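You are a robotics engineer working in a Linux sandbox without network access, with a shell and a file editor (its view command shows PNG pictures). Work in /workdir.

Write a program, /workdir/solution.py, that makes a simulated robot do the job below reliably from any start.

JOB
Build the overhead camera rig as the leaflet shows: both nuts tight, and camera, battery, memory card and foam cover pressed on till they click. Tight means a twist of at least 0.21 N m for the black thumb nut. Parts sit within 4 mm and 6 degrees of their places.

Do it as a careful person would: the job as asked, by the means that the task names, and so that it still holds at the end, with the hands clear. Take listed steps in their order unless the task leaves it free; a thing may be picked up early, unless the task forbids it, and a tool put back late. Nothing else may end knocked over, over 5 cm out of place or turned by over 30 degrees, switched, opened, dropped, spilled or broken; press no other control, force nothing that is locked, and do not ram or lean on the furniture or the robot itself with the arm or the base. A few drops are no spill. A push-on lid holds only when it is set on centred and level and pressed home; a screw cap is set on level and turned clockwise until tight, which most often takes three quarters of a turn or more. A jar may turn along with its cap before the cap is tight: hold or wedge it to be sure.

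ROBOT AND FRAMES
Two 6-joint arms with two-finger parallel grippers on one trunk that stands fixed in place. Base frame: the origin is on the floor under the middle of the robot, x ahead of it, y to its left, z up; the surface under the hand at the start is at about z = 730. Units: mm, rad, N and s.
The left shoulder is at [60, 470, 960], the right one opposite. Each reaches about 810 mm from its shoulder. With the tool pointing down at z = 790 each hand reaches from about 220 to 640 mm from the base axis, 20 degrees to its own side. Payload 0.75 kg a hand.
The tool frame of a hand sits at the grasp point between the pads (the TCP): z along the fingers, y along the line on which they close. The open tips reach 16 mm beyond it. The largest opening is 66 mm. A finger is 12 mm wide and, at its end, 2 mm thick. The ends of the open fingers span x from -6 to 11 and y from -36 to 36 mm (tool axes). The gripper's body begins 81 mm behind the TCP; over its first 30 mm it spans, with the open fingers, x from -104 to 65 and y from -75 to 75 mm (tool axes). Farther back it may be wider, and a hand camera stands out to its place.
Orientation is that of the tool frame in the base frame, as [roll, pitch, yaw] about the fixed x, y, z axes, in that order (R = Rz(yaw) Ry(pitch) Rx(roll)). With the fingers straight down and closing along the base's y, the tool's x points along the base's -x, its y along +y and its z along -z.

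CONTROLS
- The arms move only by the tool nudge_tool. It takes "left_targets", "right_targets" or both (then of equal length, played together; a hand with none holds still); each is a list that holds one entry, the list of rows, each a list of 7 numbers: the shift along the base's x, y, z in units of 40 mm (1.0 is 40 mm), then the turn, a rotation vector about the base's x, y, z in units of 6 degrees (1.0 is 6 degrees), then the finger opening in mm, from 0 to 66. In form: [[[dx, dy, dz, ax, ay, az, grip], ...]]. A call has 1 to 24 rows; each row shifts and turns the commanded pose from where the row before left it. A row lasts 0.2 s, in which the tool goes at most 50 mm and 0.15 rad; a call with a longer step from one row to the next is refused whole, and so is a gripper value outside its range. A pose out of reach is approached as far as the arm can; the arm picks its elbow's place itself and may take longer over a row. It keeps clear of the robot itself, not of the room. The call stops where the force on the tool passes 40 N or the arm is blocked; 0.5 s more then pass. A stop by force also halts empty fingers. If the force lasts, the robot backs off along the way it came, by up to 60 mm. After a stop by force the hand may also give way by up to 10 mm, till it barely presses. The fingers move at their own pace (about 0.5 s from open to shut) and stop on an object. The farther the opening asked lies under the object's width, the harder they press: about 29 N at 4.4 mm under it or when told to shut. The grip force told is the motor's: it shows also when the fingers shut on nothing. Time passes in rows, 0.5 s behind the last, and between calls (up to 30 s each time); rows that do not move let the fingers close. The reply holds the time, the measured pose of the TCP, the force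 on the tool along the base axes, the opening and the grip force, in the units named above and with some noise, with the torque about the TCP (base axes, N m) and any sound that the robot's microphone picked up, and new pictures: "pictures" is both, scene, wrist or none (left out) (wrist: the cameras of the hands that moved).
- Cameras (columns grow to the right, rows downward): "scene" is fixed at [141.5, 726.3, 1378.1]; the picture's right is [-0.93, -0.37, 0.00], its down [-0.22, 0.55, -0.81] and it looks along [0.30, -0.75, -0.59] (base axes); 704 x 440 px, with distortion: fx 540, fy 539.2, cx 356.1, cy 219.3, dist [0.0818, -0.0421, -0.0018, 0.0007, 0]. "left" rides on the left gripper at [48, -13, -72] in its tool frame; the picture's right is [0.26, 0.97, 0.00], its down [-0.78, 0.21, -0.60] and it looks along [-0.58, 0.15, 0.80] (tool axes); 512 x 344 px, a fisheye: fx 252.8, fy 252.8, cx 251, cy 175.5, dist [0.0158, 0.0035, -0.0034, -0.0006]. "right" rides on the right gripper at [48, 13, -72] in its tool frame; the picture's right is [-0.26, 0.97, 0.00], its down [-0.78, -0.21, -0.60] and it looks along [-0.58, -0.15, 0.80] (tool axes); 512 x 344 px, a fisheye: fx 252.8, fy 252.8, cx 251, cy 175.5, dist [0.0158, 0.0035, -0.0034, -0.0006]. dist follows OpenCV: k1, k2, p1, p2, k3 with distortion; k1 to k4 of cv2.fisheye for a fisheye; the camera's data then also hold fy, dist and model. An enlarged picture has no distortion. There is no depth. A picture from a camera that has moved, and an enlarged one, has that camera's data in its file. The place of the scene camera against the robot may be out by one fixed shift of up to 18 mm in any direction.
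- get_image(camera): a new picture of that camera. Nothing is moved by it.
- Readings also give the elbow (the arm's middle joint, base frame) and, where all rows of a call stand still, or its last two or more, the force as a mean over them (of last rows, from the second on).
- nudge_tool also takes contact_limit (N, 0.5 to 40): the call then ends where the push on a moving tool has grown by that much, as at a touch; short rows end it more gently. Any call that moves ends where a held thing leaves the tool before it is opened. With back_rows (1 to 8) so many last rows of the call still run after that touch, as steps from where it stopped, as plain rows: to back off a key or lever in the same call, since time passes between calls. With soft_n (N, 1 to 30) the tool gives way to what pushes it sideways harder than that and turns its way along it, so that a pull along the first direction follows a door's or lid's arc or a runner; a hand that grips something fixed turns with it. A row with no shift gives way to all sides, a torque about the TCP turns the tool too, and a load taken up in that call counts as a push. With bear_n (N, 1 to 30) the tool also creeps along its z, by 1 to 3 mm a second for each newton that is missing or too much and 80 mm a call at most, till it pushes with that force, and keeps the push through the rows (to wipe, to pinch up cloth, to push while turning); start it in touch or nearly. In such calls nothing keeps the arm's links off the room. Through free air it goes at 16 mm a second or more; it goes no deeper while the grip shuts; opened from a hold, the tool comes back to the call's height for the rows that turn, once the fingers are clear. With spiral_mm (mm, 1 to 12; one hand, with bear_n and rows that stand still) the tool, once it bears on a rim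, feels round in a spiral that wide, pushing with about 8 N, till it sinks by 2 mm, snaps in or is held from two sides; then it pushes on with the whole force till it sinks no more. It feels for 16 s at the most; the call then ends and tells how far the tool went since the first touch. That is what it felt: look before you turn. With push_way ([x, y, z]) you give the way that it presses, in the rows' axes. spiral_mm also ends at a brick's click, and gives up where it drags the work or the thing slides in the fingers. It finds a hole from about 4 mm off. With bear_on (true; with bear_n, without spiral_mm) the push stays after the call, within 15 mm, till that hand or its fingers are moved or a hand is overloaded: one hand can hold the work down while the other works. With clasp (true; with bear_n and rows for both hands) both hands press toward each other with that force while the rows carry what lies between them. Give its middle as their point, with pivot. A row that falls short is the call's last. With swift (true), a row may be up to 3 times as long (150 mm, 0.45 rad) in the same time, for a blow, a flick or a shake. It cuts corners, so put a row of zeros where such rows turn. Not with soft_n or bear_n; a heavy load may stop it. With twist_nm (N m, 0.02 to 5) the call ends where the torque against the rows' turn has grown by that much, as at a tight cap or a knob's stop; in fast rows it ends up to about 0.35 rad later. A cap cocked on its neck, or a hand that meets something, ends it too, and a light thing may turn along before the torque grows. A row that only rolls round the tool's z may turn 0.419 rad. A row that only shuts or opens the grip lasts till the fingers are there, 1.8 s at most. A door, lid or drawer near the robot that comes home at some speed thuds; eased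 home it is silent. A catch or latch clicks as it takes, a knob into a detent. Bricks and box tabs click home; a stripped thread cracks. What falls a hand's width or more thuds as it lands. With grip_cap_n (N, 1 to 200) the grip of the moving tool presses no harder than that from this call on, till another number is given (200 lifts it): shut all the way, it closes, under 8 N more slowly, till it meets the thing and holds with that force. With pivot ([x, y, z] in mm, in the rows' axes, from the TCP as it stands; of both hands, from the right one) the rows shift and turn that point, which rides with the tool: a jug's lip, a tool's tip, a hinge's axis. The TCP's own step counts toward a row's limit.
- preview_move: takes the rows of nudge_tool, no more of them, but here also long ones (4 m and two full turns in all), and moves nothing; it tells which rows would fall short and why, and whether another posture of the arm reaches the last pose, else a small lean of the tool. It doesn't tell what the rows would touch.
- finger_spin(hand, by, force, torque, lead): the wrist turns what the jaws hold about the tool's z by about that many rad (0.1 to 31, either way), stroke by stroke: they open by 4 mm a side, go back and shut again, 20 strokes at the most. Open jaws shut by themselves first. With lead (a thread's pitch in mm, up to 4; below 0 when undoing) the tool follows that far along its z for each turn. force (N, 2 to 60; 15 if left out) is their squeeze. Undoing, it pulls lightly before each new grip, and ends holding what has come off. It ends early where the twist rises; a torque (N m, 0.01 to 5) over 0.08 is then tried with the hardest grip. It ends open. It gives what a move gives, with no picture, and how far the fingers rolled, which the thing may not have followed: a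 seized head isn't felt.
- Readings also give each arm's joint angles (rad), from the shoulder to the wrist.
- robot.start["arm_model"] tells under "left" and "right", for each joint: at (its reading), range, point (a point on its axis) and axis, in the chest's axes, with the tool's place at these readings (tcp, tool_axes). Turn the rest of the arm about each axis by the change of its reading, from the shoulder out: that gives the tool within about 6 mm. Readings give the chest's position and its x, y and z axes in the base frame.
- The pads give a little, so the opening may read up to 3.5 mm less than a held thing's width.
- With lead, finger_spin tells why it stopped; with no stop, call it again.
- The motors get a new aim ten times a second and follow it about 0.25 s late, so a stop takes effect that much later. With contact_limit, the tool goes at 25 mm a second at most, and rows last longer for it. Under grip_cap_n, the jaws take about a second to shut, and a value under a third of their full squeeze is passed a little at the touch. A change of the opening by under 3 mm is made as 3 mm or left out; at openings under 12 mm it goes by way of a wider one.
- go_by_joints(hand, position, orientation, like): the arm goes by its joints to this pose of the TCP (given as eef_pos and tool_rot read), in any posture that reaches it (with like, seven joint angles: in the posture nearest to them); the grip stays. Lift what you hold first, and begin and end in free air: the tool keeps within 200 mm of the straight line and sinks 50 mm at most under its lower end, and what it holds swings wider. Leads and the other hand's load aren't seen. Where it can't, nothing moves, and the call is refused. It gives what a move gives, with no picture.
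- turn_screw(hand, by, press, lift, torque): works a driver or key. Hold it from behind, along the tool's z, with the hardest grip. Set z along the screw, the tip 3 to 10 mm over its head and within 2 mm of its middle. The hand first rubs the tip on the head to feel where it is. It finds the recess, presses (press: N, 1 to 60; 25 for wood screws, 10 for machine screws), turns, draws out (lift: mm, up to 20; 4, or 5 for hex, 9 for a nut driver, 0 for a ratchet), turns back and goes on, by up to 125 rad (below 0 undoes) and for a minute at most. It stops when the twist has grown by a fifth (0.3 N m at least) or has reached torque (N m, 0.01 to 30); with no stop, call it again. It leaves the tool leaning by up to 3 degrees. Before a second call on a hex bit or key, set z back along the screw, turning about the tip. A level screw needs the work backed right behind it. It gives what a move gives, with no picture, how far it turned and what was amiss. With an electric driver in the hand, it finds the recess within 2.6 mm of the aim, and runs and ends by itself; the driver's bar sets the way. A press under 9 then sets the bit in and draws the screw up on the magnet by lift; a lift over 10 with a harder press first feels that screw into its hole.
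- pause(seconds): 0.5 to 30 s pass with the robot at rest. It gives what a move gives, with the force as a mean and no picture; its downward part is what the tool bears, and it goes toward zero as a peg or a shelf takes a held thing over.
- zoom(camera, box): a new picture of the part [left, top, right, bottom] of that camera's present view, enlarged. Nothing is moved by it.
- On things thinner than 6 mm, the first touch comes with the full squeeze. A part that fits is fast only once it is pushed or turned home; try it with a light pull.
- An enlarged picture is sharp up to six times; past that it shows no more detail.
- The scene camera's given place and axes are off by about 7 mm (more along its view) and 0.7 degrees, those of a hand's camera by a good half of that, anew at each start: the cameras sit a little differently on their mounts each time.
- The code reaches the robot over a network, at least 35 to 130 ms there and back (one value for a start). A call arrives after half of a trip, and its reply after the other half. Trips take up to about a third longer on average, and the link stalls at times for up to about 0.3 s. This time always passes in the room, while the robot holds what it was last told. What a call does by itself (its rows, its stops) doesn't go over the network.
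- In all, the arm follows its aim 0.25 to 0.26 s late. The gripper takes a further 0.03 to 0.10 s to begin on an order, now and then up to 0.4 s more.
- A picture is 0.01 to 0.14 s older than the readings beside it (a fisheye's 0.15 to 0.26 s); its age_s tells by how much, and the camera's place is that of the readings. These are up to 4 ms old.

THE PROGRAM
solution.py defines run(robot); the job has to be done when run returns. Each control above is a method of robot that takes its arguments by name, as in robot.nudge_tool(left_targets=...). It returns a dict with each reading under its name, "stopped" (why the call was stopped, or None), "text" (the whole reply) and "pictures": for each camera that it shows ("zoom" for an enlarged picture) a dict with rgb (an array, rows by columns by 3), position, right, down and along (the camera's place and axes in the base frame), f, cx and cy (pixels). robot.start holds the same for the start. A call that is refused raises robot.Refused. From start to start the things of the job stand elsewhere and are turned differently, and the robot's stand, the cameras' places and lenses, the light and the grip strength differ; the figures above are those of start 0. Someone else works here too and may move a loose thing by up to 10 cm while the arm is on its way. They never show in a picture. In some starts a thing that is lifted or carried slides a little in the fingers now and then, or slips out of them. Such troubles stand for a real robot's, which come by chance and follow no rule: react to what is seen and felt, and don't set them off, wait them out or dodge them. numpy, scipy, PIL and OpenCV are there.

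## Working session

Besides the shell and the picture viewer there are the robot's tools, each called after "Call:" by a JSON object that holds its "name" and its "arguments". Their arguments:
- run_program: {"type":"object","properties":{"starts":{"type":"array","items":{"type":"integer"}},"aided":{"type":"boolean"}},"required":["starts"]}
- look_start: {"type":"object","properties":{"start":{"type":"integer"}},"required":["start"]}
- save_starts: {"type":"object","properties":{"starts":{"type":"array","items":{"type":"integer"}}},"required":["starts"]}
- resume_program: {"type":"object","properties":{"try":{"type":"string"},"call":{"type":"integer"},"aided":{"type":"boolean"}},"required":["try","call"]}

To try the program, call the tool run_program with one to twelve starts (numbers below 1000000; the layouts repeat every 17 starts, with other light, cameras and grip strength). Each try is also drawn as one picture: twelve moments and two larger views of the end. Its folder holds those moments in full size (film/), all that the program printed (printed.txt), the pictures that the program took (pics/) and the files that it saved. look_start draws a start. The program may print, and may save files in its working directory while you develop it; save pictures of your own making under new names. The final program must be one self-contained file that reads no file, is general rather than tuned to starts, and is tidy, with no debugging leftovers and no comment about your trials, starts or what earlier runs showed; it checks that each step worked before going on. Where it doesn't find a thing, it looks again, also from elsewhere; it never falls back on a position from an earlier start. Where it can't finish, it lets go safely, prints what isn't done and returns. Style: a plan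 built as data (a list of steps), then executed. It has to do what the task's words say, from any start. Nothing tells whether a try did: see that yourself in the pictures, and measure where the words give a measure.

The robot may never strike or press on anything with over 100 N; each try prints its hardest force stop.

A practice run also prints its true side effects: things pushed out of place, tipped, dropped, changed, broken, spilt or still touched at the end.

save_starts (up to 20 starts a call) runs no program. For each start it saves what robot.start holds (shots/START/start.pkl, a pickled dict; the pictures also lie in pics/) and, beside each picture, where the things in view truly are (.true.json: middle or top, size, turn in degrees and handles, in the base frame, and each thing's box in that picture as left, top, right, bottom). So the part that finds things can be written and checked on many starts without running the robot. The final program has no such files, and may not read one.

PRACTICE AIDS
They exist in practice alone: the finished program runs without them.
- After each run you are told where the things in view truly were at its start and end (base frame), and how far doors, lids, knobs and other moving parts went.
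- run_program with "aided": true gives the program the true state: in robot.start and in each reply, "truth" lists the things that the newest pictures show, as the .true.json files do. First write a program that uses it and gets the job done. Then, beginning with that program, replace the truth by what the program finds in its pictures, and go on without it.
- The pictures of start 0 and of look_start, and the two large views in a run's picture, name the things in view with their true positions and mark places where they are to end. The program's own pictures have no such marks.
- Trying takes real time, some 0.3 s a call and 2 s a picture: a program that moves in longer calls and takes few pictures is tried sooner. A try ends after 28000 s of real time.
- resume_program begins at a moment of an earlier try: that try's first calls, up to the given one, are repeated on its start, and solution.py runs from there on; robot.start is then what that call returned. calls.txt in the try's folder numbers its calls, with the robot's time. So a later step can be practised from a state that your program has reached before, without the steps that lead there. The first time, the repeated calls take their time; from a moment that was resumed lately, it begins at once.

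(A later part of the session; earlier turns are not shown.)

View /workdir/v/m1.png

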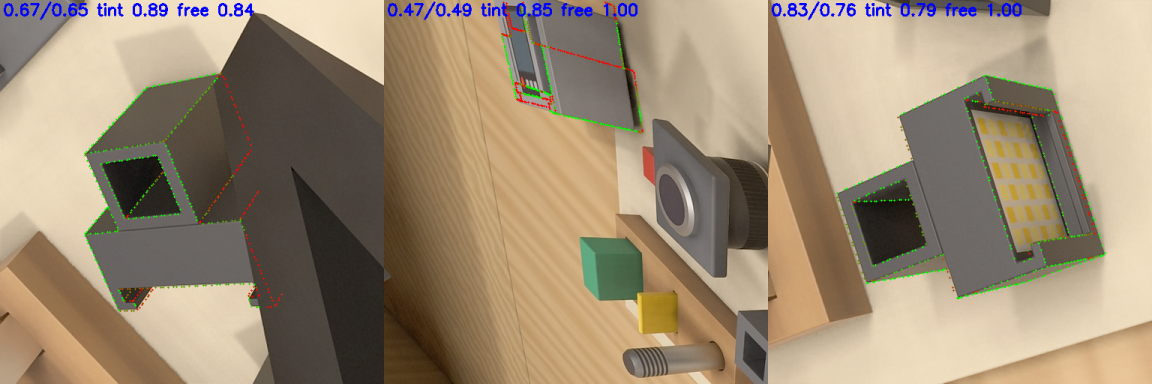

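```bash
cd /workdir && ls && wc -l src/*.py
```

```text
build.py
dev.py
montage.py
opt.json
pics
py
runs
shots
solution.py
src
start0
v
x
zm.py
    86 src/a_geom.py
   133 src/b_mesh.py
   226 src/c_pic.py
   153 src/d_parts.py
   112 src/e_belief.py
   250 src/f_hand.py
    98 src/g_cell.py
    95 src/h_look.py
   161 src/i_route.py
   198 src/j_find.py
   194 src/k_plan.py
   203 src/m_skill.py
   301 src/n_fit.py
    23 src/y_steps.py
    30 src/z_run.py
  2263 total
```

```bash
cd /workdir && cat src/a_geom.py src/b_mesh.py src/c_pic.py
```

```text
import contextlib
import itertools
from collections import namedtuple

import cv2
import numpy as np
from scipy.spatial.transform import Rotation

cv2.setNumThreads(1)


# ---------------------------------------------------------------- poses (4 x 4 matrices, mm)

def pose(p=(0, 0, 0), R=None):
    p = np.asarray(p, float)
    T = np.tile(np.eye(4), p.shape[:-1] + (1, 1))
    T[..., :3, 3] = p
    if R is not None:
        T[..., :3, :3] = R
    return T


def shift(x=0.0, y=0.0, z=0.0):
    return pose(np.stack(np.broadcast_arrays(x, y, z), -1))


def turn(axis, degrees):
    """A turn about the x, y or z axis, or an array of such turns."""
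    i = 'xyz'.index(axis)
    j, k = (i + 1) % 3, (i + 2) % 3
    c, s = np.cos(np.radians(degrees)), np.sin(np.radians(degrees))
    T = np.zeros(np.shape(degrees) + (4, 4))
    T[..., i, i] = T[..., 3, 3] = 1
    T[..., j, j], T[..., j, k], T[..., k, j], T[..., k, k] = c, -s, s, c
    return T


def inv(T):
    return np.linalg.inv(T)


def carry(T, points):
    return np.asarray(points, float) @ T[:3, :3].T + T[:3, 3]


def rotation(vector):
    return cv2.Rodrigues(np.array(vector, float))[0]


def rotvec(R):
    return Rotation.from_matrix(R[:3, :3]).as_rotvec()


def moved(T, d):
    """T shifted by d[:3] and turned about its own origin by the rotation vector d[3:]."""
    return pose(T[:3, 3] + d[:3], rotation(d[3:]) @ T[:3, :3])


def gap(A, B):
    """The six numbers d for which moved(A, d) is B."""
    return np.r_[B[:3, 3] - A[:3, 3], rotvec(B[:3, :3] @ A[:3, :3].T)]


def yaw_of(T):
    return np.degrees(np.arctan2(T[1, 0] - T[0, 1], T[0, 0] + T[1, 1]))


def lean_of(T):
    return np.degrees(np.arccos(np.clip(T[2, 2], -1, 1)))


def upright(T):
    return pose(T[:3, 3]) @ turn('z', yaw_of(T))


def norm(v, axis=None):
    return np.linalg.norm(v, axis=axis)


def unit(v):
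    v = np.asarray(v, float)
    return v / (np.linalg.norm(v, axis=-1, keepdims=True) + 1e-12)


SAME = np.eye(4)
DOWN = turn('y', 180)


# ---------------------------------------------------------------- shapes

def rect(sx, sy, z, x=0.0, y=0.0):
    return np.array([(x + a * sx / 2, y + b * sy / 2, z) for a, b in ((1, 1), (-1, 1), (-1, -1), (1, -1))])


def circle(r, z, x=0.0, y=0.0, n=32):
    a = np.arange(n) * 2 * np.pi / n
    r = r * (1 + (np.pi / n) ** 2 / 3)
    return np.c_[x + r * np.cos(a), y + r * np.sin(a), np.full(n, float(z))]


def box(sx, sy, z0, z1, x=0.0, y=0.0):
    return [rect(0, 0, z0, x, y), rect(sx, sy, z0, x, y), rect(sx, sy, z1, x, y), rect(0, 0, z1, x, y)]


def stack(*levels, x=0.0, y=0.0):
    """Rectangles (sx, sy, z), listed from the bottom up the outside and then down the inside."""
    return [rect(sx, sy, z, x, y) for sx, sy, z in levels]


def lathe(*levels, x=0.0, y=0.0, n=32):
    """Circles (r, z), listed from the bottom up the outside and then down the inside."""
    return [circle(r, z, x, y, n) for r, z in levels]


def loft_parts(v):
    """The triangles of a loft, and its edges: their two ends and the normals of the faces on either side."""
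    w = np.roll(v, -1, 1)
    normal = unit(np.cross(w[1:] - v[:-1], v[1:] - w[:-1]))
    closed = np.allclose(v[0], v[-1])
    before = np.concatenate([normal[-1:] if closed else -normal[:1], normal])
    after = np.concatenate([normal, -normal[-1:]])
    triangles = [np.stack(t, 2).reshape(-1, 3, 3) for t in ((v[:-1], w[:-1], w[1:]), (v[:-1], w[1:], v[1:]))]
    edges = [np.stack([v, w, before, after], 2)[:len(v) - closed], np.stack([v[:-1], v[1:], np.roll(normal, 1, 1), normal], 2)]
    return np.concatenate(triangles), np.concatenate([e.reshape(-1, 4, 3) for e in edges])


def edge_samples(edges, spacing, others):
    """Points along the edges, each with its tangent and its two normals; none where one of the other boxes joins flush."""
    length = norm(edges[:, 1] - edges[:, 0], 1)
    count = np.ceil(length / spacing - 0.013).astype(int) * ((length > 0.3) & ((edges[:, 2] * edges[:, 3]).sum(1) < 0.9995))
    k = np.repeat(np.arange(len(edges)), count)
    along = (np.arange(len(k)) - np.repeat(np.cumsum(count) - count, count) + 0.5) / count[k]
    start, end, a, b = edges[k].swapaxes(0, 1)
    points = start + along[:, None] * (end - start)

    def filled(way):
        probes = points[:, None] + 0.2 * way[:, None]
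        return ((probes > others[:, 0]) & (probes < others[:, 1])).all(2).any(1)

    flush = (np.abs((a * b).sum(1)) < 0.1) & (filled(a - b) | filled(b - a)) & ~filled(a + b)
    return np.stack([points, unit(end - start), a, b], 1)[~flush]


class Shape:
    """A body made of lofts (lists of rings): its triangles, and sample points on its edges.
    The true outline may stray from it by about rough mm."""

    def __init__(self, *lofts, spacing=1.0, rough=0.2):
        lofts, self.rough = [np.array(loft, float) for loft in lofts], rough
        triangles, edges = zip(*map(loft_parts, lofts))
        t = np.concatenate(triangles)
        self.triangles = t[norm(np.cross(t[:, 1] - t[:, 0], t[:, 2] - t[:, 0]), 1) > 1e-6]
        boxes = np.array([(v.min((0, 1)), v.max((0, 1)) if v.shape[1] == 4 else v.min((0, 1))) for v in lofts])
        samples = np.concatenate([edge_samples(e, spacing, np.delete(boxes, i, 0)) for i, e in enumerate(edges)])
        self.points, self.tangent, self.sides = samples[:, 0], samples[:, 1], samples[:, 2:]
        self.sharp = self.sides.prod(1).sum(1) < 0.88
        corners = self.triangles.reshape(-1, 3)
        self.low, self.high = corners.min(0), corners.max(0)
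        self.centre = (self.low + self.high) / 2
        self.corners = np.array(list(itertools.product(*zip(self.low, self.high))))


def hidden(points, triangles, slack=0.6):
    """Which points lie behind any of the triangles, all in the camera's frame."""
    a, b, c = triangles[:, 0], triangles[:, 1], triangles[:, 2]
    planes = np.stack([np.cross(b, c), np.cross(c, a), np.cross(a, b)])
    volume = (planes[0] * a).sum(1)
    front = volume < -1e-6
    planes = (planes[:, front] / volume[front, None]).astype(np.float32)
    nearer = (points - slack * unit(points)).astype(np.float32)
    u, v, w = (nearer @ p.T for p in planes)
    return ((np.minimum(np.minimum(u, v), w) > 1e-5) & (u + v + w > 1)).any(1)


# ---------------------------------------------------------------- blocks (convex bodies of 8 corners)

BLOCK_FACES = np.array([(0, 2, 1), (0, 3, 2), (4, 5, 6), (4, 6, 7)]
                       + [t for i, j in ((0, 1), (1, 2), (2, 3), (3, 0)) for t in ((i, j, j + 4), (i, j + 4, i + 4))])
BLOCK_EDGES = np.array([(1, -1, -1, 1, 1, -1, -1, 1), (1, 1, -1, -1, 1, 1, -1, -1), (-1, -1, -1, -1, 1, 1, 1, 1)], np.float32)
NO_BLOCKS = np.zeros((0, 8, 3))
FAR = 30.0


def block(sx, sy, z0, z1, x=0.0, y=0.0):
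    return np.r_[rect(sx, sy, z0, x, y), rect(sx, sy, z1, x, y)]


def span(x0, x1, y0, y1, z0, z1):
    return block(x1 - x0, y1 - y0, z0, z1, (x0 + x1) / 2, (y0 + y1) / 2)


def spread_blocks(poses, blocks):
    """The blocks (b, 8, 3) at each of the poses (n, 4, 4), as (n, b, 8, 3)."""
    return blocks @ poses[:, None, :3, :3].swapaxes(-1, -2) + poses[:, None, None, :3, 3]


def clearance(moving, fixed):
    """For each set of moving blocks a lower bound, FAR at most, of its distance from the fixed ones."""
    moving, fixed = moving.astype(np.float32), fixed.astype(np.float32)
    result = np.full(len(moving), FAR, np.float32)
    if not len(moving) or not len(fixed):
        return result
    low, high, bottom, top = moving.min(2), moving.max(2), fixed.min(1), fixed.max(1)
    apart = np.full(low.shape[:2] + (len(fixed),), -np.inf, np.float32)
    for c in range(3):
        apart = np.maximum(apart, np.maximum(low[:, :, None, c] - top[:, c], bottom[:, c] - high[:, :, None, c]))
    pairs = np.argwhere(apart < FAR)
    for first in range(0, len(pairs), 8000):
        i, j, k = pairs[first:first + 8000].T
        a, b = moving[i, j], fixed[k]
        edges = np.concatenate([BLOCK_EDGES @ a, BLOCK_EDGES @ b], 1)
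        one, other = np.triu_indices(6, 1)
        axes = np.cross(edges[:, one], edges[:, other])
        axes /= np.sqrt((axes ** 2).sum(2, keepdims=True)) + 1e-3
        along = np.ascontiguousarray((np.concatenate([a, b], 1) @ axes.swapaxes(1, 2)).swapaxes(0, 1))
        pa, pb = along[:8], along[8:]
        parted = np.maximum(pa.min(0) - pb.max(0), pb.min(0) - pa.max(0)).max(1)
        np.minimum.at(result, i, np.maximum(parted, apart[i, j, k]))
    return result


# ---------------------------------------------------------------- fitting shapes to pictures

FAINT_EDGE = 2.0
GAMMA = 2.2
DIRECTIONS = 8
# Ranges of hue and saturation (of 256) and of brightness (per cent of the picture's white).
COLOURS = {'blue': ((135, 175), (58, 300), (25, 200)), 'red': ((-14, 12), (90, 300), (12, 200)),
           'orange': ((5, 20), (180, 300), (20, 200)), 'yellow': ((23, 40), (180, 300), (25, 200)),
           'green': ((62, 122), (70, 300), (10, 200)), 'brown': ((10, 25), (85, 200), (20, 80)),
           'dark': ((-99, 300), (-99, 110), (-99, 60)), 'grey': ((-99, 300), (-99, 85), (-99, 75)),
           'pale': ((-99, 300), (-99, 150), (25, 200))}
NOISE = np.random.default_rng(0).standard_normal((1200, 6))

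# A fitted pose, the share of its outline that lies on edges, the points of that outline and how well each does,
# and what the picture alone says of the pose: the information matrix and the gradient of its likelihood.
Fit = namedtuple('Fit', 'T score points matches information pull', defaults=(0.0, (), (), None, None))


def clearness(step):
    return step ** 2 / (step ** 2 + FAINT_EDGE ** 2)


class Picture:
    """An undistorted picture. Poses here are in the camera's frame: x right, y down, z along."""

    def __init__(self, data):
        self.rgb = np.ascontiguousarray(data['rgb'])
        self.f, self.middle = data['f'], np.array([data['cx'], data['cy']])
        self.size = np.array(self.rgb.shape[1::-1])
        self.tone = cv2.GaussianBlur(np.sqrt(self.rgb.astype(np.float32) + 12) * 16, (0, 0), 0.8)
        self.light = cv2.GaussianBlur((self.rgb / np.float32(255)) ** GAMMA, (0, 0), 0.7)
        self.screens = np.zeros((0, 3, 3))
        self.maps = None

    def project(self, points):
        return self.f * points[..., :2] / np.maximum(points[..., 2:], 1.0) + self.middle

    def rays(self, pixels):
        xy = (np.asarray(pixels, float) - self.middle) / self.f
        return np.concatenate([xy, np.ones_like(xy[..., :1])], -1)

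    def inside(self, pixels, margin=3):
        return ((pixels > margin) & (pixels < self.size - 1 - margin)).all(-1)

    def sample(self, image, pixels):
        flat = pixels.reshape(len(pixels), -1, 2).astype(np.float32)
        values = cv2.remap(image, flat, None, cv2.INTER_LINEAR, borderMode=cv2.BORDER_REPLICATE)
        return values.reshape(pixels.shape[:-1] + image.shape[2:])

    def tint(self, colour):
        """How well each pixel has the colour, from 0 to 1. Pale things count only where they show edges."""
        hsv = cv2.cvtColor(cv2.GaussianBlur(self.rgb, (0, 0), 1), cv2.COLOR_RGB2HSV_FULL).astype(np.float32)
        hsv[..., 0] = (hsv[..., 0] + 40) % 256 - 40
        hsv[..., 2] *= 100 / np.percentile(hsv[::4, ::4, 2], 93)
        low, high = np.float32(COLOURS[colour]).T
        tint = np.clip(0.5 + np.minimum(hsv - low, high - hsv) / np.float32((4, 30, 20)), 0, 1).min(2)
        if colour == 'pale':
            tint *= np.clip(cv2.morphologyEx(self.tone, cv2.MORPH_GRADIENT, np.ones((7, 7))).max(2) / 15 - 0.5, 0, 1)
        return tint

    def tab_bonus(self, kind, T):
        """What a pose gains if the picture is red where the part then has its red tab."""
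        return 0.0 if kind.tab is None else 0.2 * self.sample(self.tint('red'), self.project(carry(T, [kind.tab])))[0]

    def cover(self, solids, grow=0):
        """The pixels that convex bodies, given by their corners, cover."""
        mask = np.zeros(self.size[::-1], np.uint8)
        for corners in np.clip(self.project(solids[solids[..., 2].max(1) > 5]), -3e4, 3e4).round().astype(np.int32):
            cv2.fillConvexPoly(mask, cv2.convexHull(corners), 1)
        return cv2.dilate(mask, None, iterations=grow) > 0

    def outline(self, shape, T, most=500, screened=True):
        """Indices of the shape's edge points that show in the picture."""
        eye = inv(T)[:3, 3]
        facing = np.einsum('nij,nj->ni', shape.sides, unit(eye - shape.points))
        front = facing > 0
        edge = (front[:, 0] != front[:, 1]) | (shape.sharp & (facing.min(1) > 0.03))
        points = carry(T, shape.points)
        k = np.flatnonzero(edge & (points[:, 2] > 15) & self.inside(self.project(points)))
        if len(k) > 2 * most:
            k = k[np.linspace(0, len(k) - 1, 2 * most).astype(int)]
        k = k[~hidden(points[k], carry(T, shape.triangles))]
        if screened and len(self.screens):
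            k = k[~hidden(points[k], self.screens, 1.5)]
        return k[np.linspace(0, len(k) - 1, min(most, len(k))).astype(int)]

    def linearise(self, shape, T, k):
        """Pixels and normals of edge points, and how far they move across their edge as T moves."""
        P, along = carry(T, shape.points[k]), shape.tangent[k] @ T[:3, :3].T
        plane = np.cross(P, along)
        plane /= norm(plane[:, :2], 1)[:, None] + 1e-9
        pull = plane * (self.f / P[:, 2:])
        return self.project(P), plane[:, :2], np.c_[pull, np.cross(P - T[:3, 3], pull)]

    def profiles(self, pixels, normals, reach):
        """Across each edge, at whole pixels from -reach to reach: where an edge lies, and how clear it is."""
        steps = np.arange(-reach - 2, reach + 3)[None, :, None, None]
        aside = np.array([-2.0, 0, 2])[None, None, :, None]
        n = normals[:, None, None]
        light = self.sample(self.light, pixels[:, None, None] + steps * n + aside * n[..., ::-1] * (1, -1)).mean(2)
        tone = np.sqrt(255 * light ** (1 / GAMMA) + 12) * 16
        g = norm(light[:, 2:] - light[:, :-2], 2)
        left, mid, right = g[:, :-2], g[:, 1:-1], g[:, 2:]
        offset = np.arange(-reach, reach + 1) + np.clip(
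            (right - left) / (2 * np.maximum(2 * mid - left - right, 1e-9)), -0.5, 0.5)
        step = norm(tone[:, 3:-1] - tone[:, 1:-3], 2) / 2
        return offset, step * ((mid >= left) & (mid >= right))

    def edges_near(self, pixels, normals, reach):
        """For each point the offset of the likeliest edge within reach, and how clear it is (0 to 1)."""
        offset, step = self.profiles(pixels, normals, int(np.ceil(reach)))
        clear = clearness(step)
        best = np.argmax(clear * step ** 0.25 * np.exp(-(offset / reach) ** 2), 1)
        rows = np.arange(len(step))
        return offset[rows, best], clear[rows, best]

    def edge_maps(self):
        """At half size, for each direction: how near each pixel is to an edge of that direction."""
        if self.maps is None:
            small = cv2.resize(self.tone, None, fx=0.5, fy=0.5, interpolation=cv2.INTER_AREA)
            gx, gy = (cv2.Sobel(small, -1, *order, scale=1 / 8) for order in ((1, 0), (0, 1)))
            xx, xy, yy = (cv2.transform(p, np.ones((1, 3))) for p in (gx * gx, gx * gy, gy * gy))
            total = xx + yy
            self.maps = []
            for a in np.arange(DIRECTIONS) * np.pi / DIRECTIONS:
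                step = (round(np.sin(a)), round(np.cos(a)))
                ridge = (total >= np.roll(total, step, (0, 1))) & (total >= np.roll(total, (-step[0], -step[1]), (0, 1)))
                match = ((xx - yy) * np.float32(np.cos(2 * a)) + xy * np.float32(2 * np.sin(2 * a))) / (total + 2 * FAINT_EDGE ** 2)
                self.maps.append(cv2.GaussianBlur(cv2.dilate(np.maximum(match, 0) ** 2 * ridge, None), (0, 0), 0.8))
        return self.maps

    def slide(self, shape, T, reach, count=3):
        """The best few poses, with their scores, that T takes when its outline slides over the picture."""
        k = self.outline(shape, T, 130)
        if len(k) < 12:
            return []
        pixels, normals, _ = self.linearise(shape, T, k)
        way = np.round(np.arctan2(normals[:, 1], normals[:, 0]) / np.pi * DIRECTIONS).astype(int) % DIRECTIONS
        r, maps = int(reach / 2) + 1, self.edge_maps()
        height, width = maps[0].shape
        total = np.zeros((2 * r + 1, 2 * r + 1), np.float32)
        for (u, v), i in zip(np.round(pixels / 2 - 0.25).astype(int), way):
            top, left = max(v - r, 0), max(u - r, 0)
            patch = maps[i][top:min(v + r + 1, height), left:min(u + r + 1, width)]
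            total[top - v + r:top - v + r + patch.shape[0], left - u + r:left - u + r + patch.shape[1]] += patch
        far = np.hypot(*np.mgrid[-r:r + 1, -r:r + 1]) / r
        total = total / len(k) - 0.06 * far ** 2
        peaks = np.argwhere(total >= cv2.dilate(total, np.ones((5, 5), np.uint8)))
        peaks = peaks[np.argsort(-total[peaks[:, 0], peaks[:, 1]])[:count]]
        step = 2 * carry(T, shape.points[k])[:, 2].mean() / self.f
        found = []
        for v, u in peaks:
            found.append((total[v, u], shift((u - r) * step, (v - r) * step) @ T))
        return found

    def settle(self, shape, T, prior, spread, reach):
        """Improve T by random trials and then by least squares; spread is the covariance of the prior pose."""
        weight = np.linalg.inv(spread)
        k = self.outline(shape, T, 350)
        if len(k) < 12:
            return Fit(T)
        slack = max(1.0, shape.rough * self.f / carry(T, shape.points[k])[:, 2].mean() / 0.9)
        if reach > 3:
            pixels, normals, J = self.linearise(shape, T, k[::2])
            clear = clearness(self.profiles(pixels, normals, int(reach))[1])
            place = np.arange(-int(reach), int(reach) + 1)
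            fine = np.arange(-2 * int(reach) - 6, 2 * int(reach) + 7) / 2
            start, mean = gap(prior, T), np.zeros(6)
            cover = np.linalg.inv(weight + J.T @ J / len(J) / (reach / 3.5) ** 2)
            for blur in np.maximum((1.8, 1.4, 1.1, 0.9), 0.9 * slack):
                table = (clear[:, None, :] * np.exp(-0.5 * ((fine[:, None] - place) / blur) ** 2)).max(2)
                trials = mean + NOISE @ np.linalg.cholesky(cover).T
                trials[0] = mean
                index = np.clip(np.rint(2 * (trials @ J.T) - 2 * fine[0]), 0, len(fine) - 1).astype(np.intp)
                off = trials + start
                score = table.ravel()[index + np.arange(len(J)) * len(fine)].mean(1) - 0.004 * ((off @ weight) * off).sum(1)
                best = trials[np.argsort(-score)[:40]]
                mean, cover = best[:10].mean(0), 0.25 * cover + np.cov(best.T)
            T = moved(T, mean)
            k = self.outline(shape, T, 450)
            if len(k) < 12:
                return Fit(T)
        for near, tight in slack * np.array([(3, 1.5), (2.5, 1.0), (2, 0.7), (2, 0.6), (2, 0.5)]):
            pixels, normals, J = self.linearise(shape, T, k)
            offset, clear = self.edges_near(pixels, normals, near)
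            start, d = gap(prior, T), np.zeros(6)
            for _ in range(3):
                w = clear / (1 + ((offset - J @ d) / tight) ** 2) ** 2 * min(1.0, 120 / len(k)) / slack ** 2
                information = J.T @ (w[:, None] * J)
                d = np.linalg.solve(information + weight, J.T @ (w * offset) - weight @ start)
            T = moved(T, d)
        match = clear * np.exp(-0.5 * ((offset - J @ d) / 0.9 / slack) ** 2)
        return Fit(T, match.mean(), carry(T, shape.points[k]), match, information, J.T @ (w * (offset - J @ d)))

    def fit(self, shape, prior, spread):
        """The pose of the shape near prior that fits the picture best."""
        k = self.outline(shape, prior, 60)
        if len(k) < 8:
            return Fit(prior)
        J = self.linearise(shape, prior, k)[2]
        reach = float(np.clip(3 * np.sqrt(np.percentile(((J @ spread) * J).sum(1), 80)), 4, 150))
        starts = [T for _, T in self.slide(shape, prior, reach)] if reach > 7 else [prior]
        fits = [self.settle(shape, T, prior, spread, min(reach, 10)) for T in starts]
        weight = np.linalg.inv(spread)
        fit = max(fits, key=lambda fit: fit.score - 0.004 * gap(prior, fit.T) @ weight @ gap(prior, fit.T), default=Fit(prior))
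        return self.polish(shape, fit, prior, spread) if reach > 12 else fit

    def polish(self, shape, fit, prior, spread):
        """Settle a fit again for as long as that makes it clearly better."""
        while True:
            again = self.settle(shape, fit.T, prior, spread, 8)
            if again.score < fit.score + 0.02:
                return fit
            fit = again


def spread_of(T, mm, degrees, about=None):
    """Covariance of a pose T that may be off by so much along and about its own axes."""
    R = T[:3, :3]
    A = np.zeros((6, 6))
    A[:3, :3], A[3:, 3:] = R * mm, R * np.radians(degrees)
    if about is not None:
        A[:3, 3:] = np.cross(A[3:, 3:].T, T[:3, 3] - about).T
    return A @ A.T
```

```bash
cd /workdir && cat src/d_parts.py src/e_belief.py
```

```text
# ---------------------------------------------------------------- the kit
# Each part has its origin in the middle of its underside and stands as it does in the finished rig.

TILTS = np.arange(-180, 180, 7.5)
TOWARD_TIP = np.array([0.23, 0, 1])
# Where the fingers meet a part, the heading along which they close, its width there, how poor a grip that is,
# and how far the TCP stays behind that point.
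Grip = namedtuple('Grip', 'point across width cost behind', defaults=(0.0, 0.0))


class Kind:
    """A part's outline, the blocks that bound it, its colour, how it may be gripped, how many turns about its upright
    axis leave it alike, the turns by which it may have tumbled, other poses in which it looks much the same,
    where it has a red tab, its weight in N, the height of the props that it lies on, and how far it gives in a grip."""

    def __init__(self, shape, blocks, colour, grips=(), turns=1, tumbles=(), twins=(), tab=None, weight=0.2, props=0, give=0):
        self.shape, self.blocks, self.colour = shape, np.array(blocks), colour
        self.twins, self.tab, self.weight, self.give = twins, tab, weight, give
        self.size = shape.high - shape.low
        self.rests = [shift(*-carry(T, shape.centre)[:2], props - carry(T, shape.corners)[:, 2].min()) @ T
                      for T in (SAME, *tumbles)]
        self.alike = turn('z', np.arange(turns) * 360 / turns)
        self.round = turns > 4
        self.rock = np.minimum(60 / np.roll(np.maximum(self.size, np.roll(self.size, 1)), 1), 1.5)
        self.stands = self.size[2] < 2.6 * self.size[:2].min()
        grasps = [(shift(*grip.point) @ turn('z', grip.across - 90 + flip) @ turn('y', -tilt) @ DOWN
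                   @ shift(*-grip.behind * TOWARD_TIP), grip.width, grip.cost)
                  for grip in grips for flip in ((0, 180) if turns == 1 else (0,)) for tilt in TILTS]
        self.grasps, self.widths, self.costs = (np.array([g[i] for g in grasps]) for i in range(3))

    def standoff(self, grasps, width):
        """For each grasp, how far back the fingertips are clear of the part even if the hand is off to one side."""
        tips = np.array([span(-5, 10, -width / 2, width / 2, 0, 16)])
        near = [clearance(spread_blocks(grasps @ shift(z=-back), tips), self.blocks) < 6 for back in (36, 46, 56)]
        return 36 + 10 * np.sum(near, 0)


def mark(sx, sy, z, x=0.0, y=0.0):
    """The outline of a flat rectangle on a level face."""
    return stack((sx, sy, z + 0.02), (sx - 0.02, sy - 0.02, z + 0.02), x=x, y=y)


def ring(r, z, y=0.0, n=32):
    """The outline of a flat circle on a level face."""
    return lathe((r, z + 0.02), (r - 0.01, z + 0.02), y=y, n=n)


SIDES = (1, -1)
ON_FACE, ON_BACK, ON_SIDE, ON_FLANK, ON_HEAD = turn('y', 90), turn('y', -90), turn('x', 90), turn('x', -90), turn('x', 180)
POST_Y, POST_LENGTH = 150, 190

BOARD = Kind(Shape(box(380, 780, -12, 0), spacing=5),
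             [block(380, 780, -12, 0), block(8, 100, 0, 14, -95)] + [block(56, 16, 0, 14, -95, s * 124) for s in SIDES], 'cream')

FOOT = Kind(
    Shape(box(122.7, 343.2, 0, 10),
          *[stack((36, 36, 10), (36, 36, 55), (21, 21, 55), (21, 21, 10), y=s * POST_Y) for s in SIDES],
          lathe((45.75, 10.01), (42.75, 10.01), n=48), mark(30, 3, 10), mark(3, 30, 10), spacing=1.5),
    [block(124, 344, 0, 10)] + [block(36, 36, 10, 55, y=s * POST_Y) for s in SIDES], 'dark',
    [Grip((0, POST_Y, 42), across, 36) for across in (0, 90, 180, 270)], turns=2)

POST = Kind(
    Shape(stack((0, 0, 0), (16, 16, 0), (20, 20, 3), (20, 20, 187), (16, 16, 190), (0, 0, 190)),
          lathe((3.8, 190), (3.8, 205), (1.05, 214), (0, 214), n=16)),
    [block(20, 20, 0, 190), block(8, 8, 190, 214)], 'pale',
    [Grip((0, 0, z), 90, 20, abs(z - 120) / 100) for z in (60, 90, 120, 145, 170)], turns=4, tumbles=[ON_SIDE], weight=1.3)

SLEEVE = Kind(
    Shape(stack((30, 30, 0), (30, 30, 36), (21.4, 21.4, 36), (21.4, 21.4, 0), (30, 30, 0))),
    [block(30, 30, 0, 36)], 'red',
    [Grip((0, 0, z), 90, 30, cost) for z, cost in ((20, 0), (25, 0.2))], turns=4, tumbles=[ON_SIDE])

PANEL = Kind(
    Shape(stack((30, 30, 0), (30, 30, 50), (21.35, 21.35, 50), (21.35, 21.35, 0), (30, 30, 0)),
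          box(22.85, 58, 0, 50, x=26.4), *[box(8.9, 3.75, 0, 50, x=42.3, y=s * 27.1) for s in SIDES],
          *[box(4.05, 4, 3, 50, x=44.7, y=s * 23.25) for s in SIDES], box(8.9, 50.5, 0, 3, x=42.3), rough=0.3),
    [block(30, 30, 0, 50), block(23, 58, 0, 50, x=26.4)] + [block(9, 7.5, 0, 50, x=42.3, y=s * 25.2) for s in SIDES], 'dark',
    [Grip((26, 0, z), 90, 58, 0.6) for z in (30, 38)] + [Grip((-3, 0, z), 90, 30, 0.3) for z in (30, 38)],
    tumbles=[ON_FACE, ON_BACK, ON_SIDE, ON_FLANK], weight=1.1)

DIFFUSER = Kind(
    Shape(stack((0, 0, 0), (1.2, 40, 0), (4, 48, 4), (4, 48, 60), (1.2, 40, 64), (0, 0, 64))),
    [block(4, 48, 0, 64)], 'pale',
    [Grip((0, y, z), 0, 4, abs(y) / 30) for y in (-14, 0, 14) for z in (30, 45, 58)], turns=2, tumbles=[ON_FACE])

MIC_Y = -95
BRIDGE = Kind(
    Shape(box(71.8, 79.1, 0, 7.9), ring(23.6, 7.9), *[box(35.75, 128.4, 0, 7.9, y=s * 103.8) for s in SIDES],
          *[box(53.7, 4, 7.9, 11.5, x=7.65, y=s * 31.5) for s in SIDES], box(5, 59, 7.9, 11.5, x=32),
          lathe((13.5, 7.9), (13.5, 26), (10.4, 26), (10.4, 7.9), y=MIC_Y),
          *[ring(4.95, 7.9, s * POST_Y, 16) for s in SIDES]),
    [span(-36, -24, -39.5, 39.5, 0, 8), span(24, 36, -39.5, 39.5, 0, 11), block(20, 20, 8, 26, y=MIC_Y)]
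    + [block(*size, y=s * y) for size, y in (((36, 129, 0, 8), 103.5), ((48, 17, 0, 8), 31), ((48, 4, 8, 11), 31.5)) for s in SIDES],
    'blue', [Grip((-29.3, -2, 4), 0, 13.5, cost, behind) for behind, cost in ((4, 0), (8, 0.3), (11, 0.8))],
    weight=3.2, props=14)

NUT = Kind(
    Shape(lathe((4.3, 0), (8.2, 0), (8.2, 4.9), (13.3, 4.9), (14.7, 5.6), (14.7, 15), (13.55, 16), (4.3, 16), (4.3, 0)), rough=0.4),
    [block(15, 15, 0, 5), block(27, 27, 5, 16)], 'dark',
    [Grip((0, 0, z), 90, 29, cost, behind) for z, behind, cost in ((10.5, 2, 0), (10.5, 5, 0.1), (10.5, 8, 0.3), (7.5, 11, 2))],
    turns=24, tumbles=[ON_HEAD, ON_SIDE], twins=[shift(z=16) @ ON_HEAD])

LENS = Kind(
    Shape(box(55.1, 55.1, 46.4, 54.2), lathe((0, 0), (18.2, 0), (20.1, 3.7), (20.1, 46.4)), box(12, 15.5, 46.3, 54.2, x=-33.6),
          lathe((16.85, 54.2), (16.85, 59.7), (15.15, 62), (0, 62)), ring(11.95, 62), rough=0.35),
    [block(37, 37, 0, 46), block(56, 56, 46, 54), block(31, 31, 54, 62), block(12, 16, 46, 54, x=-34)], 'dark',
    [Grip((0, 0, 50.3), 90, 55, cost, behind) for behind, cost in ((12, 0), (15, 0.3))]
    + [Grip((0, s * 17, 50.3), 0, 55, 1.2, 13) for s in SIDES]
    + [Grip((0, 0, 24), across, 40, 1) for across in range(0, 180, 30)],
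    tumbles=[ON_FACE, ON_SIDE, ON_FLANK, ON_HEAD], twins=turn('z', (90, 180, 270)), tab=(-34.5, 0, 51), weight=2.2)

CARD_Y, BATTERY_Y = 36, -28.2
CAMERA = Kind(
    Shape(box(55.7, 96, 0, 42), mark(31.8, 5.5, 42, y=CARD_Y), mark(37.85, 19.75, 42, y=BATTERY_Y),
          mark(44.4, 40.3, 42, y=7.2), lathe((17.99, -0.02), (18, -0.02))),
    [block(56, 96, 0, 42)], 'grey',
    [Grip((0, y, z), 0, 56, abs(y) / 30 + (z - 22) / 30, 10) for y in (-16, 0, 16) for z in (22, 30)],
    tumbles=[ON_FACE, ON_BACK, ON_HEAD], twins=[turn('z', 180), *shift(z=42) @ ON_HEAD @ turn('z', (0, 180))], weight=2.5)

CARD = Kind(
    Shape(box(29.9, 3.8, 0, 38)), [block(30, 4, 0, 38)], 'yellow',
    [Grip((0, 0, z), 90, 4, cost) for z, cost in ((30, 0), (34, 0.2), (38, 0.5))], turns=2, tumbles=[ON_SIDE])

BATTERY = Kind(
    Shape(box(35.9, 17.9, 0, 42)), [block(36, 18, 0, 42)], 'green',
    [Grip((0, 0, z), 90, 18, cost) for z, cost in ((32, 0), (37, 0.2), (41, 0.5))], turns=2, tumbles=[ON_FACE, ON_SIDE])

MIC = Kind(
    Shape(lathe((0, 0), (7, 0), (9, 3), (9, 72.5), (7, 76), (0, 76))), [block(17, 17, 0, 76)], 'pale',
    [Grip((0, 0, z), 90, 18) for z in (48, 60)], turns=24, tumbles=[ON_SIDE])

QUARTER = [(np.sin(a), np.cos(a)) for a in np.radians(np.arange(0, 91, 18))]
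FOAM = Kind(
    Shape(lathe((0, 0), *[(15.5 + s, 3.8 - 3.8 * c) for s, c in QUARTER],
                *[(10.9 + 5.6 * c, 28.5 + 6.2 * s) for s, c in QUARTER], (0, 34.7)), rough=0.4),
    [block(30, 30, 0, 35)], 'orange',
    [Grip((0, 0, z), 90, 33, cost) for z, cost in ((18, 0), (21, 0.4))],
    turns=24, tumbles=[ON_SIDE, ON_HEAD], twins=[shift(z=34.7) @ ON_HEAD], give=5)

POST_RACK = Kind(Shape(box(60, 132, 0, 28)), [block(60, 132, 0, 28)], 'brown', turns=2)
DIFFUSER_RACK = Kind(Shape(box(66, 84, 0, 24.5)), [block(66, 84, 0, 24.5)], 'brown', turns=2)
TRAY = Kind(Shape(box(56, 144, 0, 18)), [block(56, 144, 0, 18)], 'brown')

# The kit's racks, where they usually stand on the board, and what they hold.
RACKS = [('post rack', POST_RACK, shift(125, 290), [('post', POST, shift(0, s * 40, 5)) for s in SIDES]),
         ('diffuser rack', DIFFUSER_RACK, shift(-100, 325),
          [('diffuser', DIFFUSER, shift(0, s * 25, 4) @ turn('z', 90)) for s in SIDES]),
         ('tray', TRAY, shift(125, -290), [('microphone', MIC, shift(0, 50, 4)), ('memory card', CARD, shift(0, 0, 6)),
                                           ('battery', BATTERY, shift(0, -50, 8))])]
LOOSE = [('bridge', BRIDGE), ('foot', FOOT), ('camera', CAMERA), ('light panel', PANEL), ('light panel', PANEL),
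         ('lens', LENS), ('sleeve', SLEEVE), ('sleeve', SLEEVE), ('foam cover', FOAM), ('nut', NUT), ('nut', NUT)]


# ---------------------------------------------------------------- what is believed: one Kalman filter

class Belief:
    """The joint covariance of all frames; each frame keeps its own estimate."""

    def __init__(self):
        self.frames, self.P = [], np.zeros((0, 0))

    def add(self, frame, size):
        self.frames.append(frame)
        self.P = np.pad(self.P, (0, size))
        return slice(len(self.P) - size, len(self.P))

    def forget(self, slot):
        self.P[slot], self.P[:, slot] = 0, 0

    def jacobian(self, frame, point):
        """How a point that rides on the frame shifts and turns with each estimated number."""
        J = np.zeros((6, len(self.P)))
        while frame is not None:
            J[:, frame.slot] = frame.effect(point)
            frame = frame.parent
        return J

    def relative(self, thing, viewer, point=None):
        """The same for the thing as seen from the viewer, in the viewer's axes."""
        point = thing.T[:3, 3] if point is None else point
        J = self.jacobian(thing, point) - self.jacobian(viewer, point)
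        return (viewer.T[:3, :3].T @ J.reshape(2, 3, -1)).reshape(6, -1)

    def spread(self, thing, viewer, point=None):
        H = self.relative(thing, viewer, point)
        return H @ self.P @ H.T + np.diag([1e-4] * 3 + [1e-8] * 3)

    def update(self, thing, viewer, seen, information, pull, blur):
        """Take in that the thing's pose was seen so; blur is the covariance of what the fit cannot know."""
        H = self.relative(thing, viewer)
        surprise = gap(inv(viewer.T) @ thing.T, seen)
        PH = self.P @ H.T
        gain = PH @ np.linalg.inv(np.eye(6) + information @ (H @ PH + blur))
        step = gain @ (information @ surprise + pull)
        self.P -= gain @ information @ PH.T
        self.P = (self.P + self.P.T) / 2
        for frame in self.frames:
            frame.correct(step[frame.slot])


class Frame:
    """A frame whose pose in its parent is estimated."""

    def __init__(self, belief, parent=None, local=SAME):
        self.belief, self.parent, self.local = belief, parent, local
        self.slot = belief.add(self, 6)

    @property
    def T(self):
        return self.local if self.parent is None else self.parent.T @ self.local

    def effect(self, point):
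        T = self.T
        J = np.zeros((6, 6))
        J[:3, :3] = J[3:, 3:] = T[:3, :3]
        J[:3, 3:] = np.cross(T[:3, :3].T, point - T[:3, 3]).T
        return J

    def correct(self, step):
        self.local = self.local @ moved(SAME, step)

    def doubt(self, mm, degrees, axes=None, about=None):
        """The frame may have moved by so much along and about the given axes (its own if left out)."""
        T = self.T
        axes = T if axes is None else axes
        own = pose(R=T[:3, :3].T @ axes[:3, :3])
        about = None if about is None else carry(inv(T), about)
        self.belief.P[self.slot, self.slot] += spread_of(own, np.array(mm), np.array(degrees), about)

    def put(self, parent, T, mm, degrees, axes=None, about=None):
        """The frame now rides on the parent and lies at T, give or take so much."""
        self.parent, self.local = parent, T if parent is None else inv(parent.T) @ T
        self.belief.forget(self.slot)
        self.doubt(mm, degrees, axes, about)

    def rides_on(self, frame):
        return self is frame or (isinstance(self.parent, Frame) and self.parent.rides_on(frame)) or self.parent is frame


class Thing(Frame):
    """A part or a rack. known tells whether it has been found, built whether it is in its place in the rig,
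    and lift how far it has to rise to come free."""

    lift = 40.0

    def __init__(self, belief, name, kind):
        super().__init__(belief)
        self.name, self.kind = name, kind
        self.known = self.built = False
        self.sightings = 0

    def doubt(self, *how, **where):
        super().doubt(*how, **where)
        if self.kind.round:
            self.belief.forget(self.slot.stop - 1)

    @property
    def blocks(self):
        return carry(self.T, self.kind.blocks)

    @property
    def centre(self):
        return carry(self.T, self.kind.shape.centre)
```

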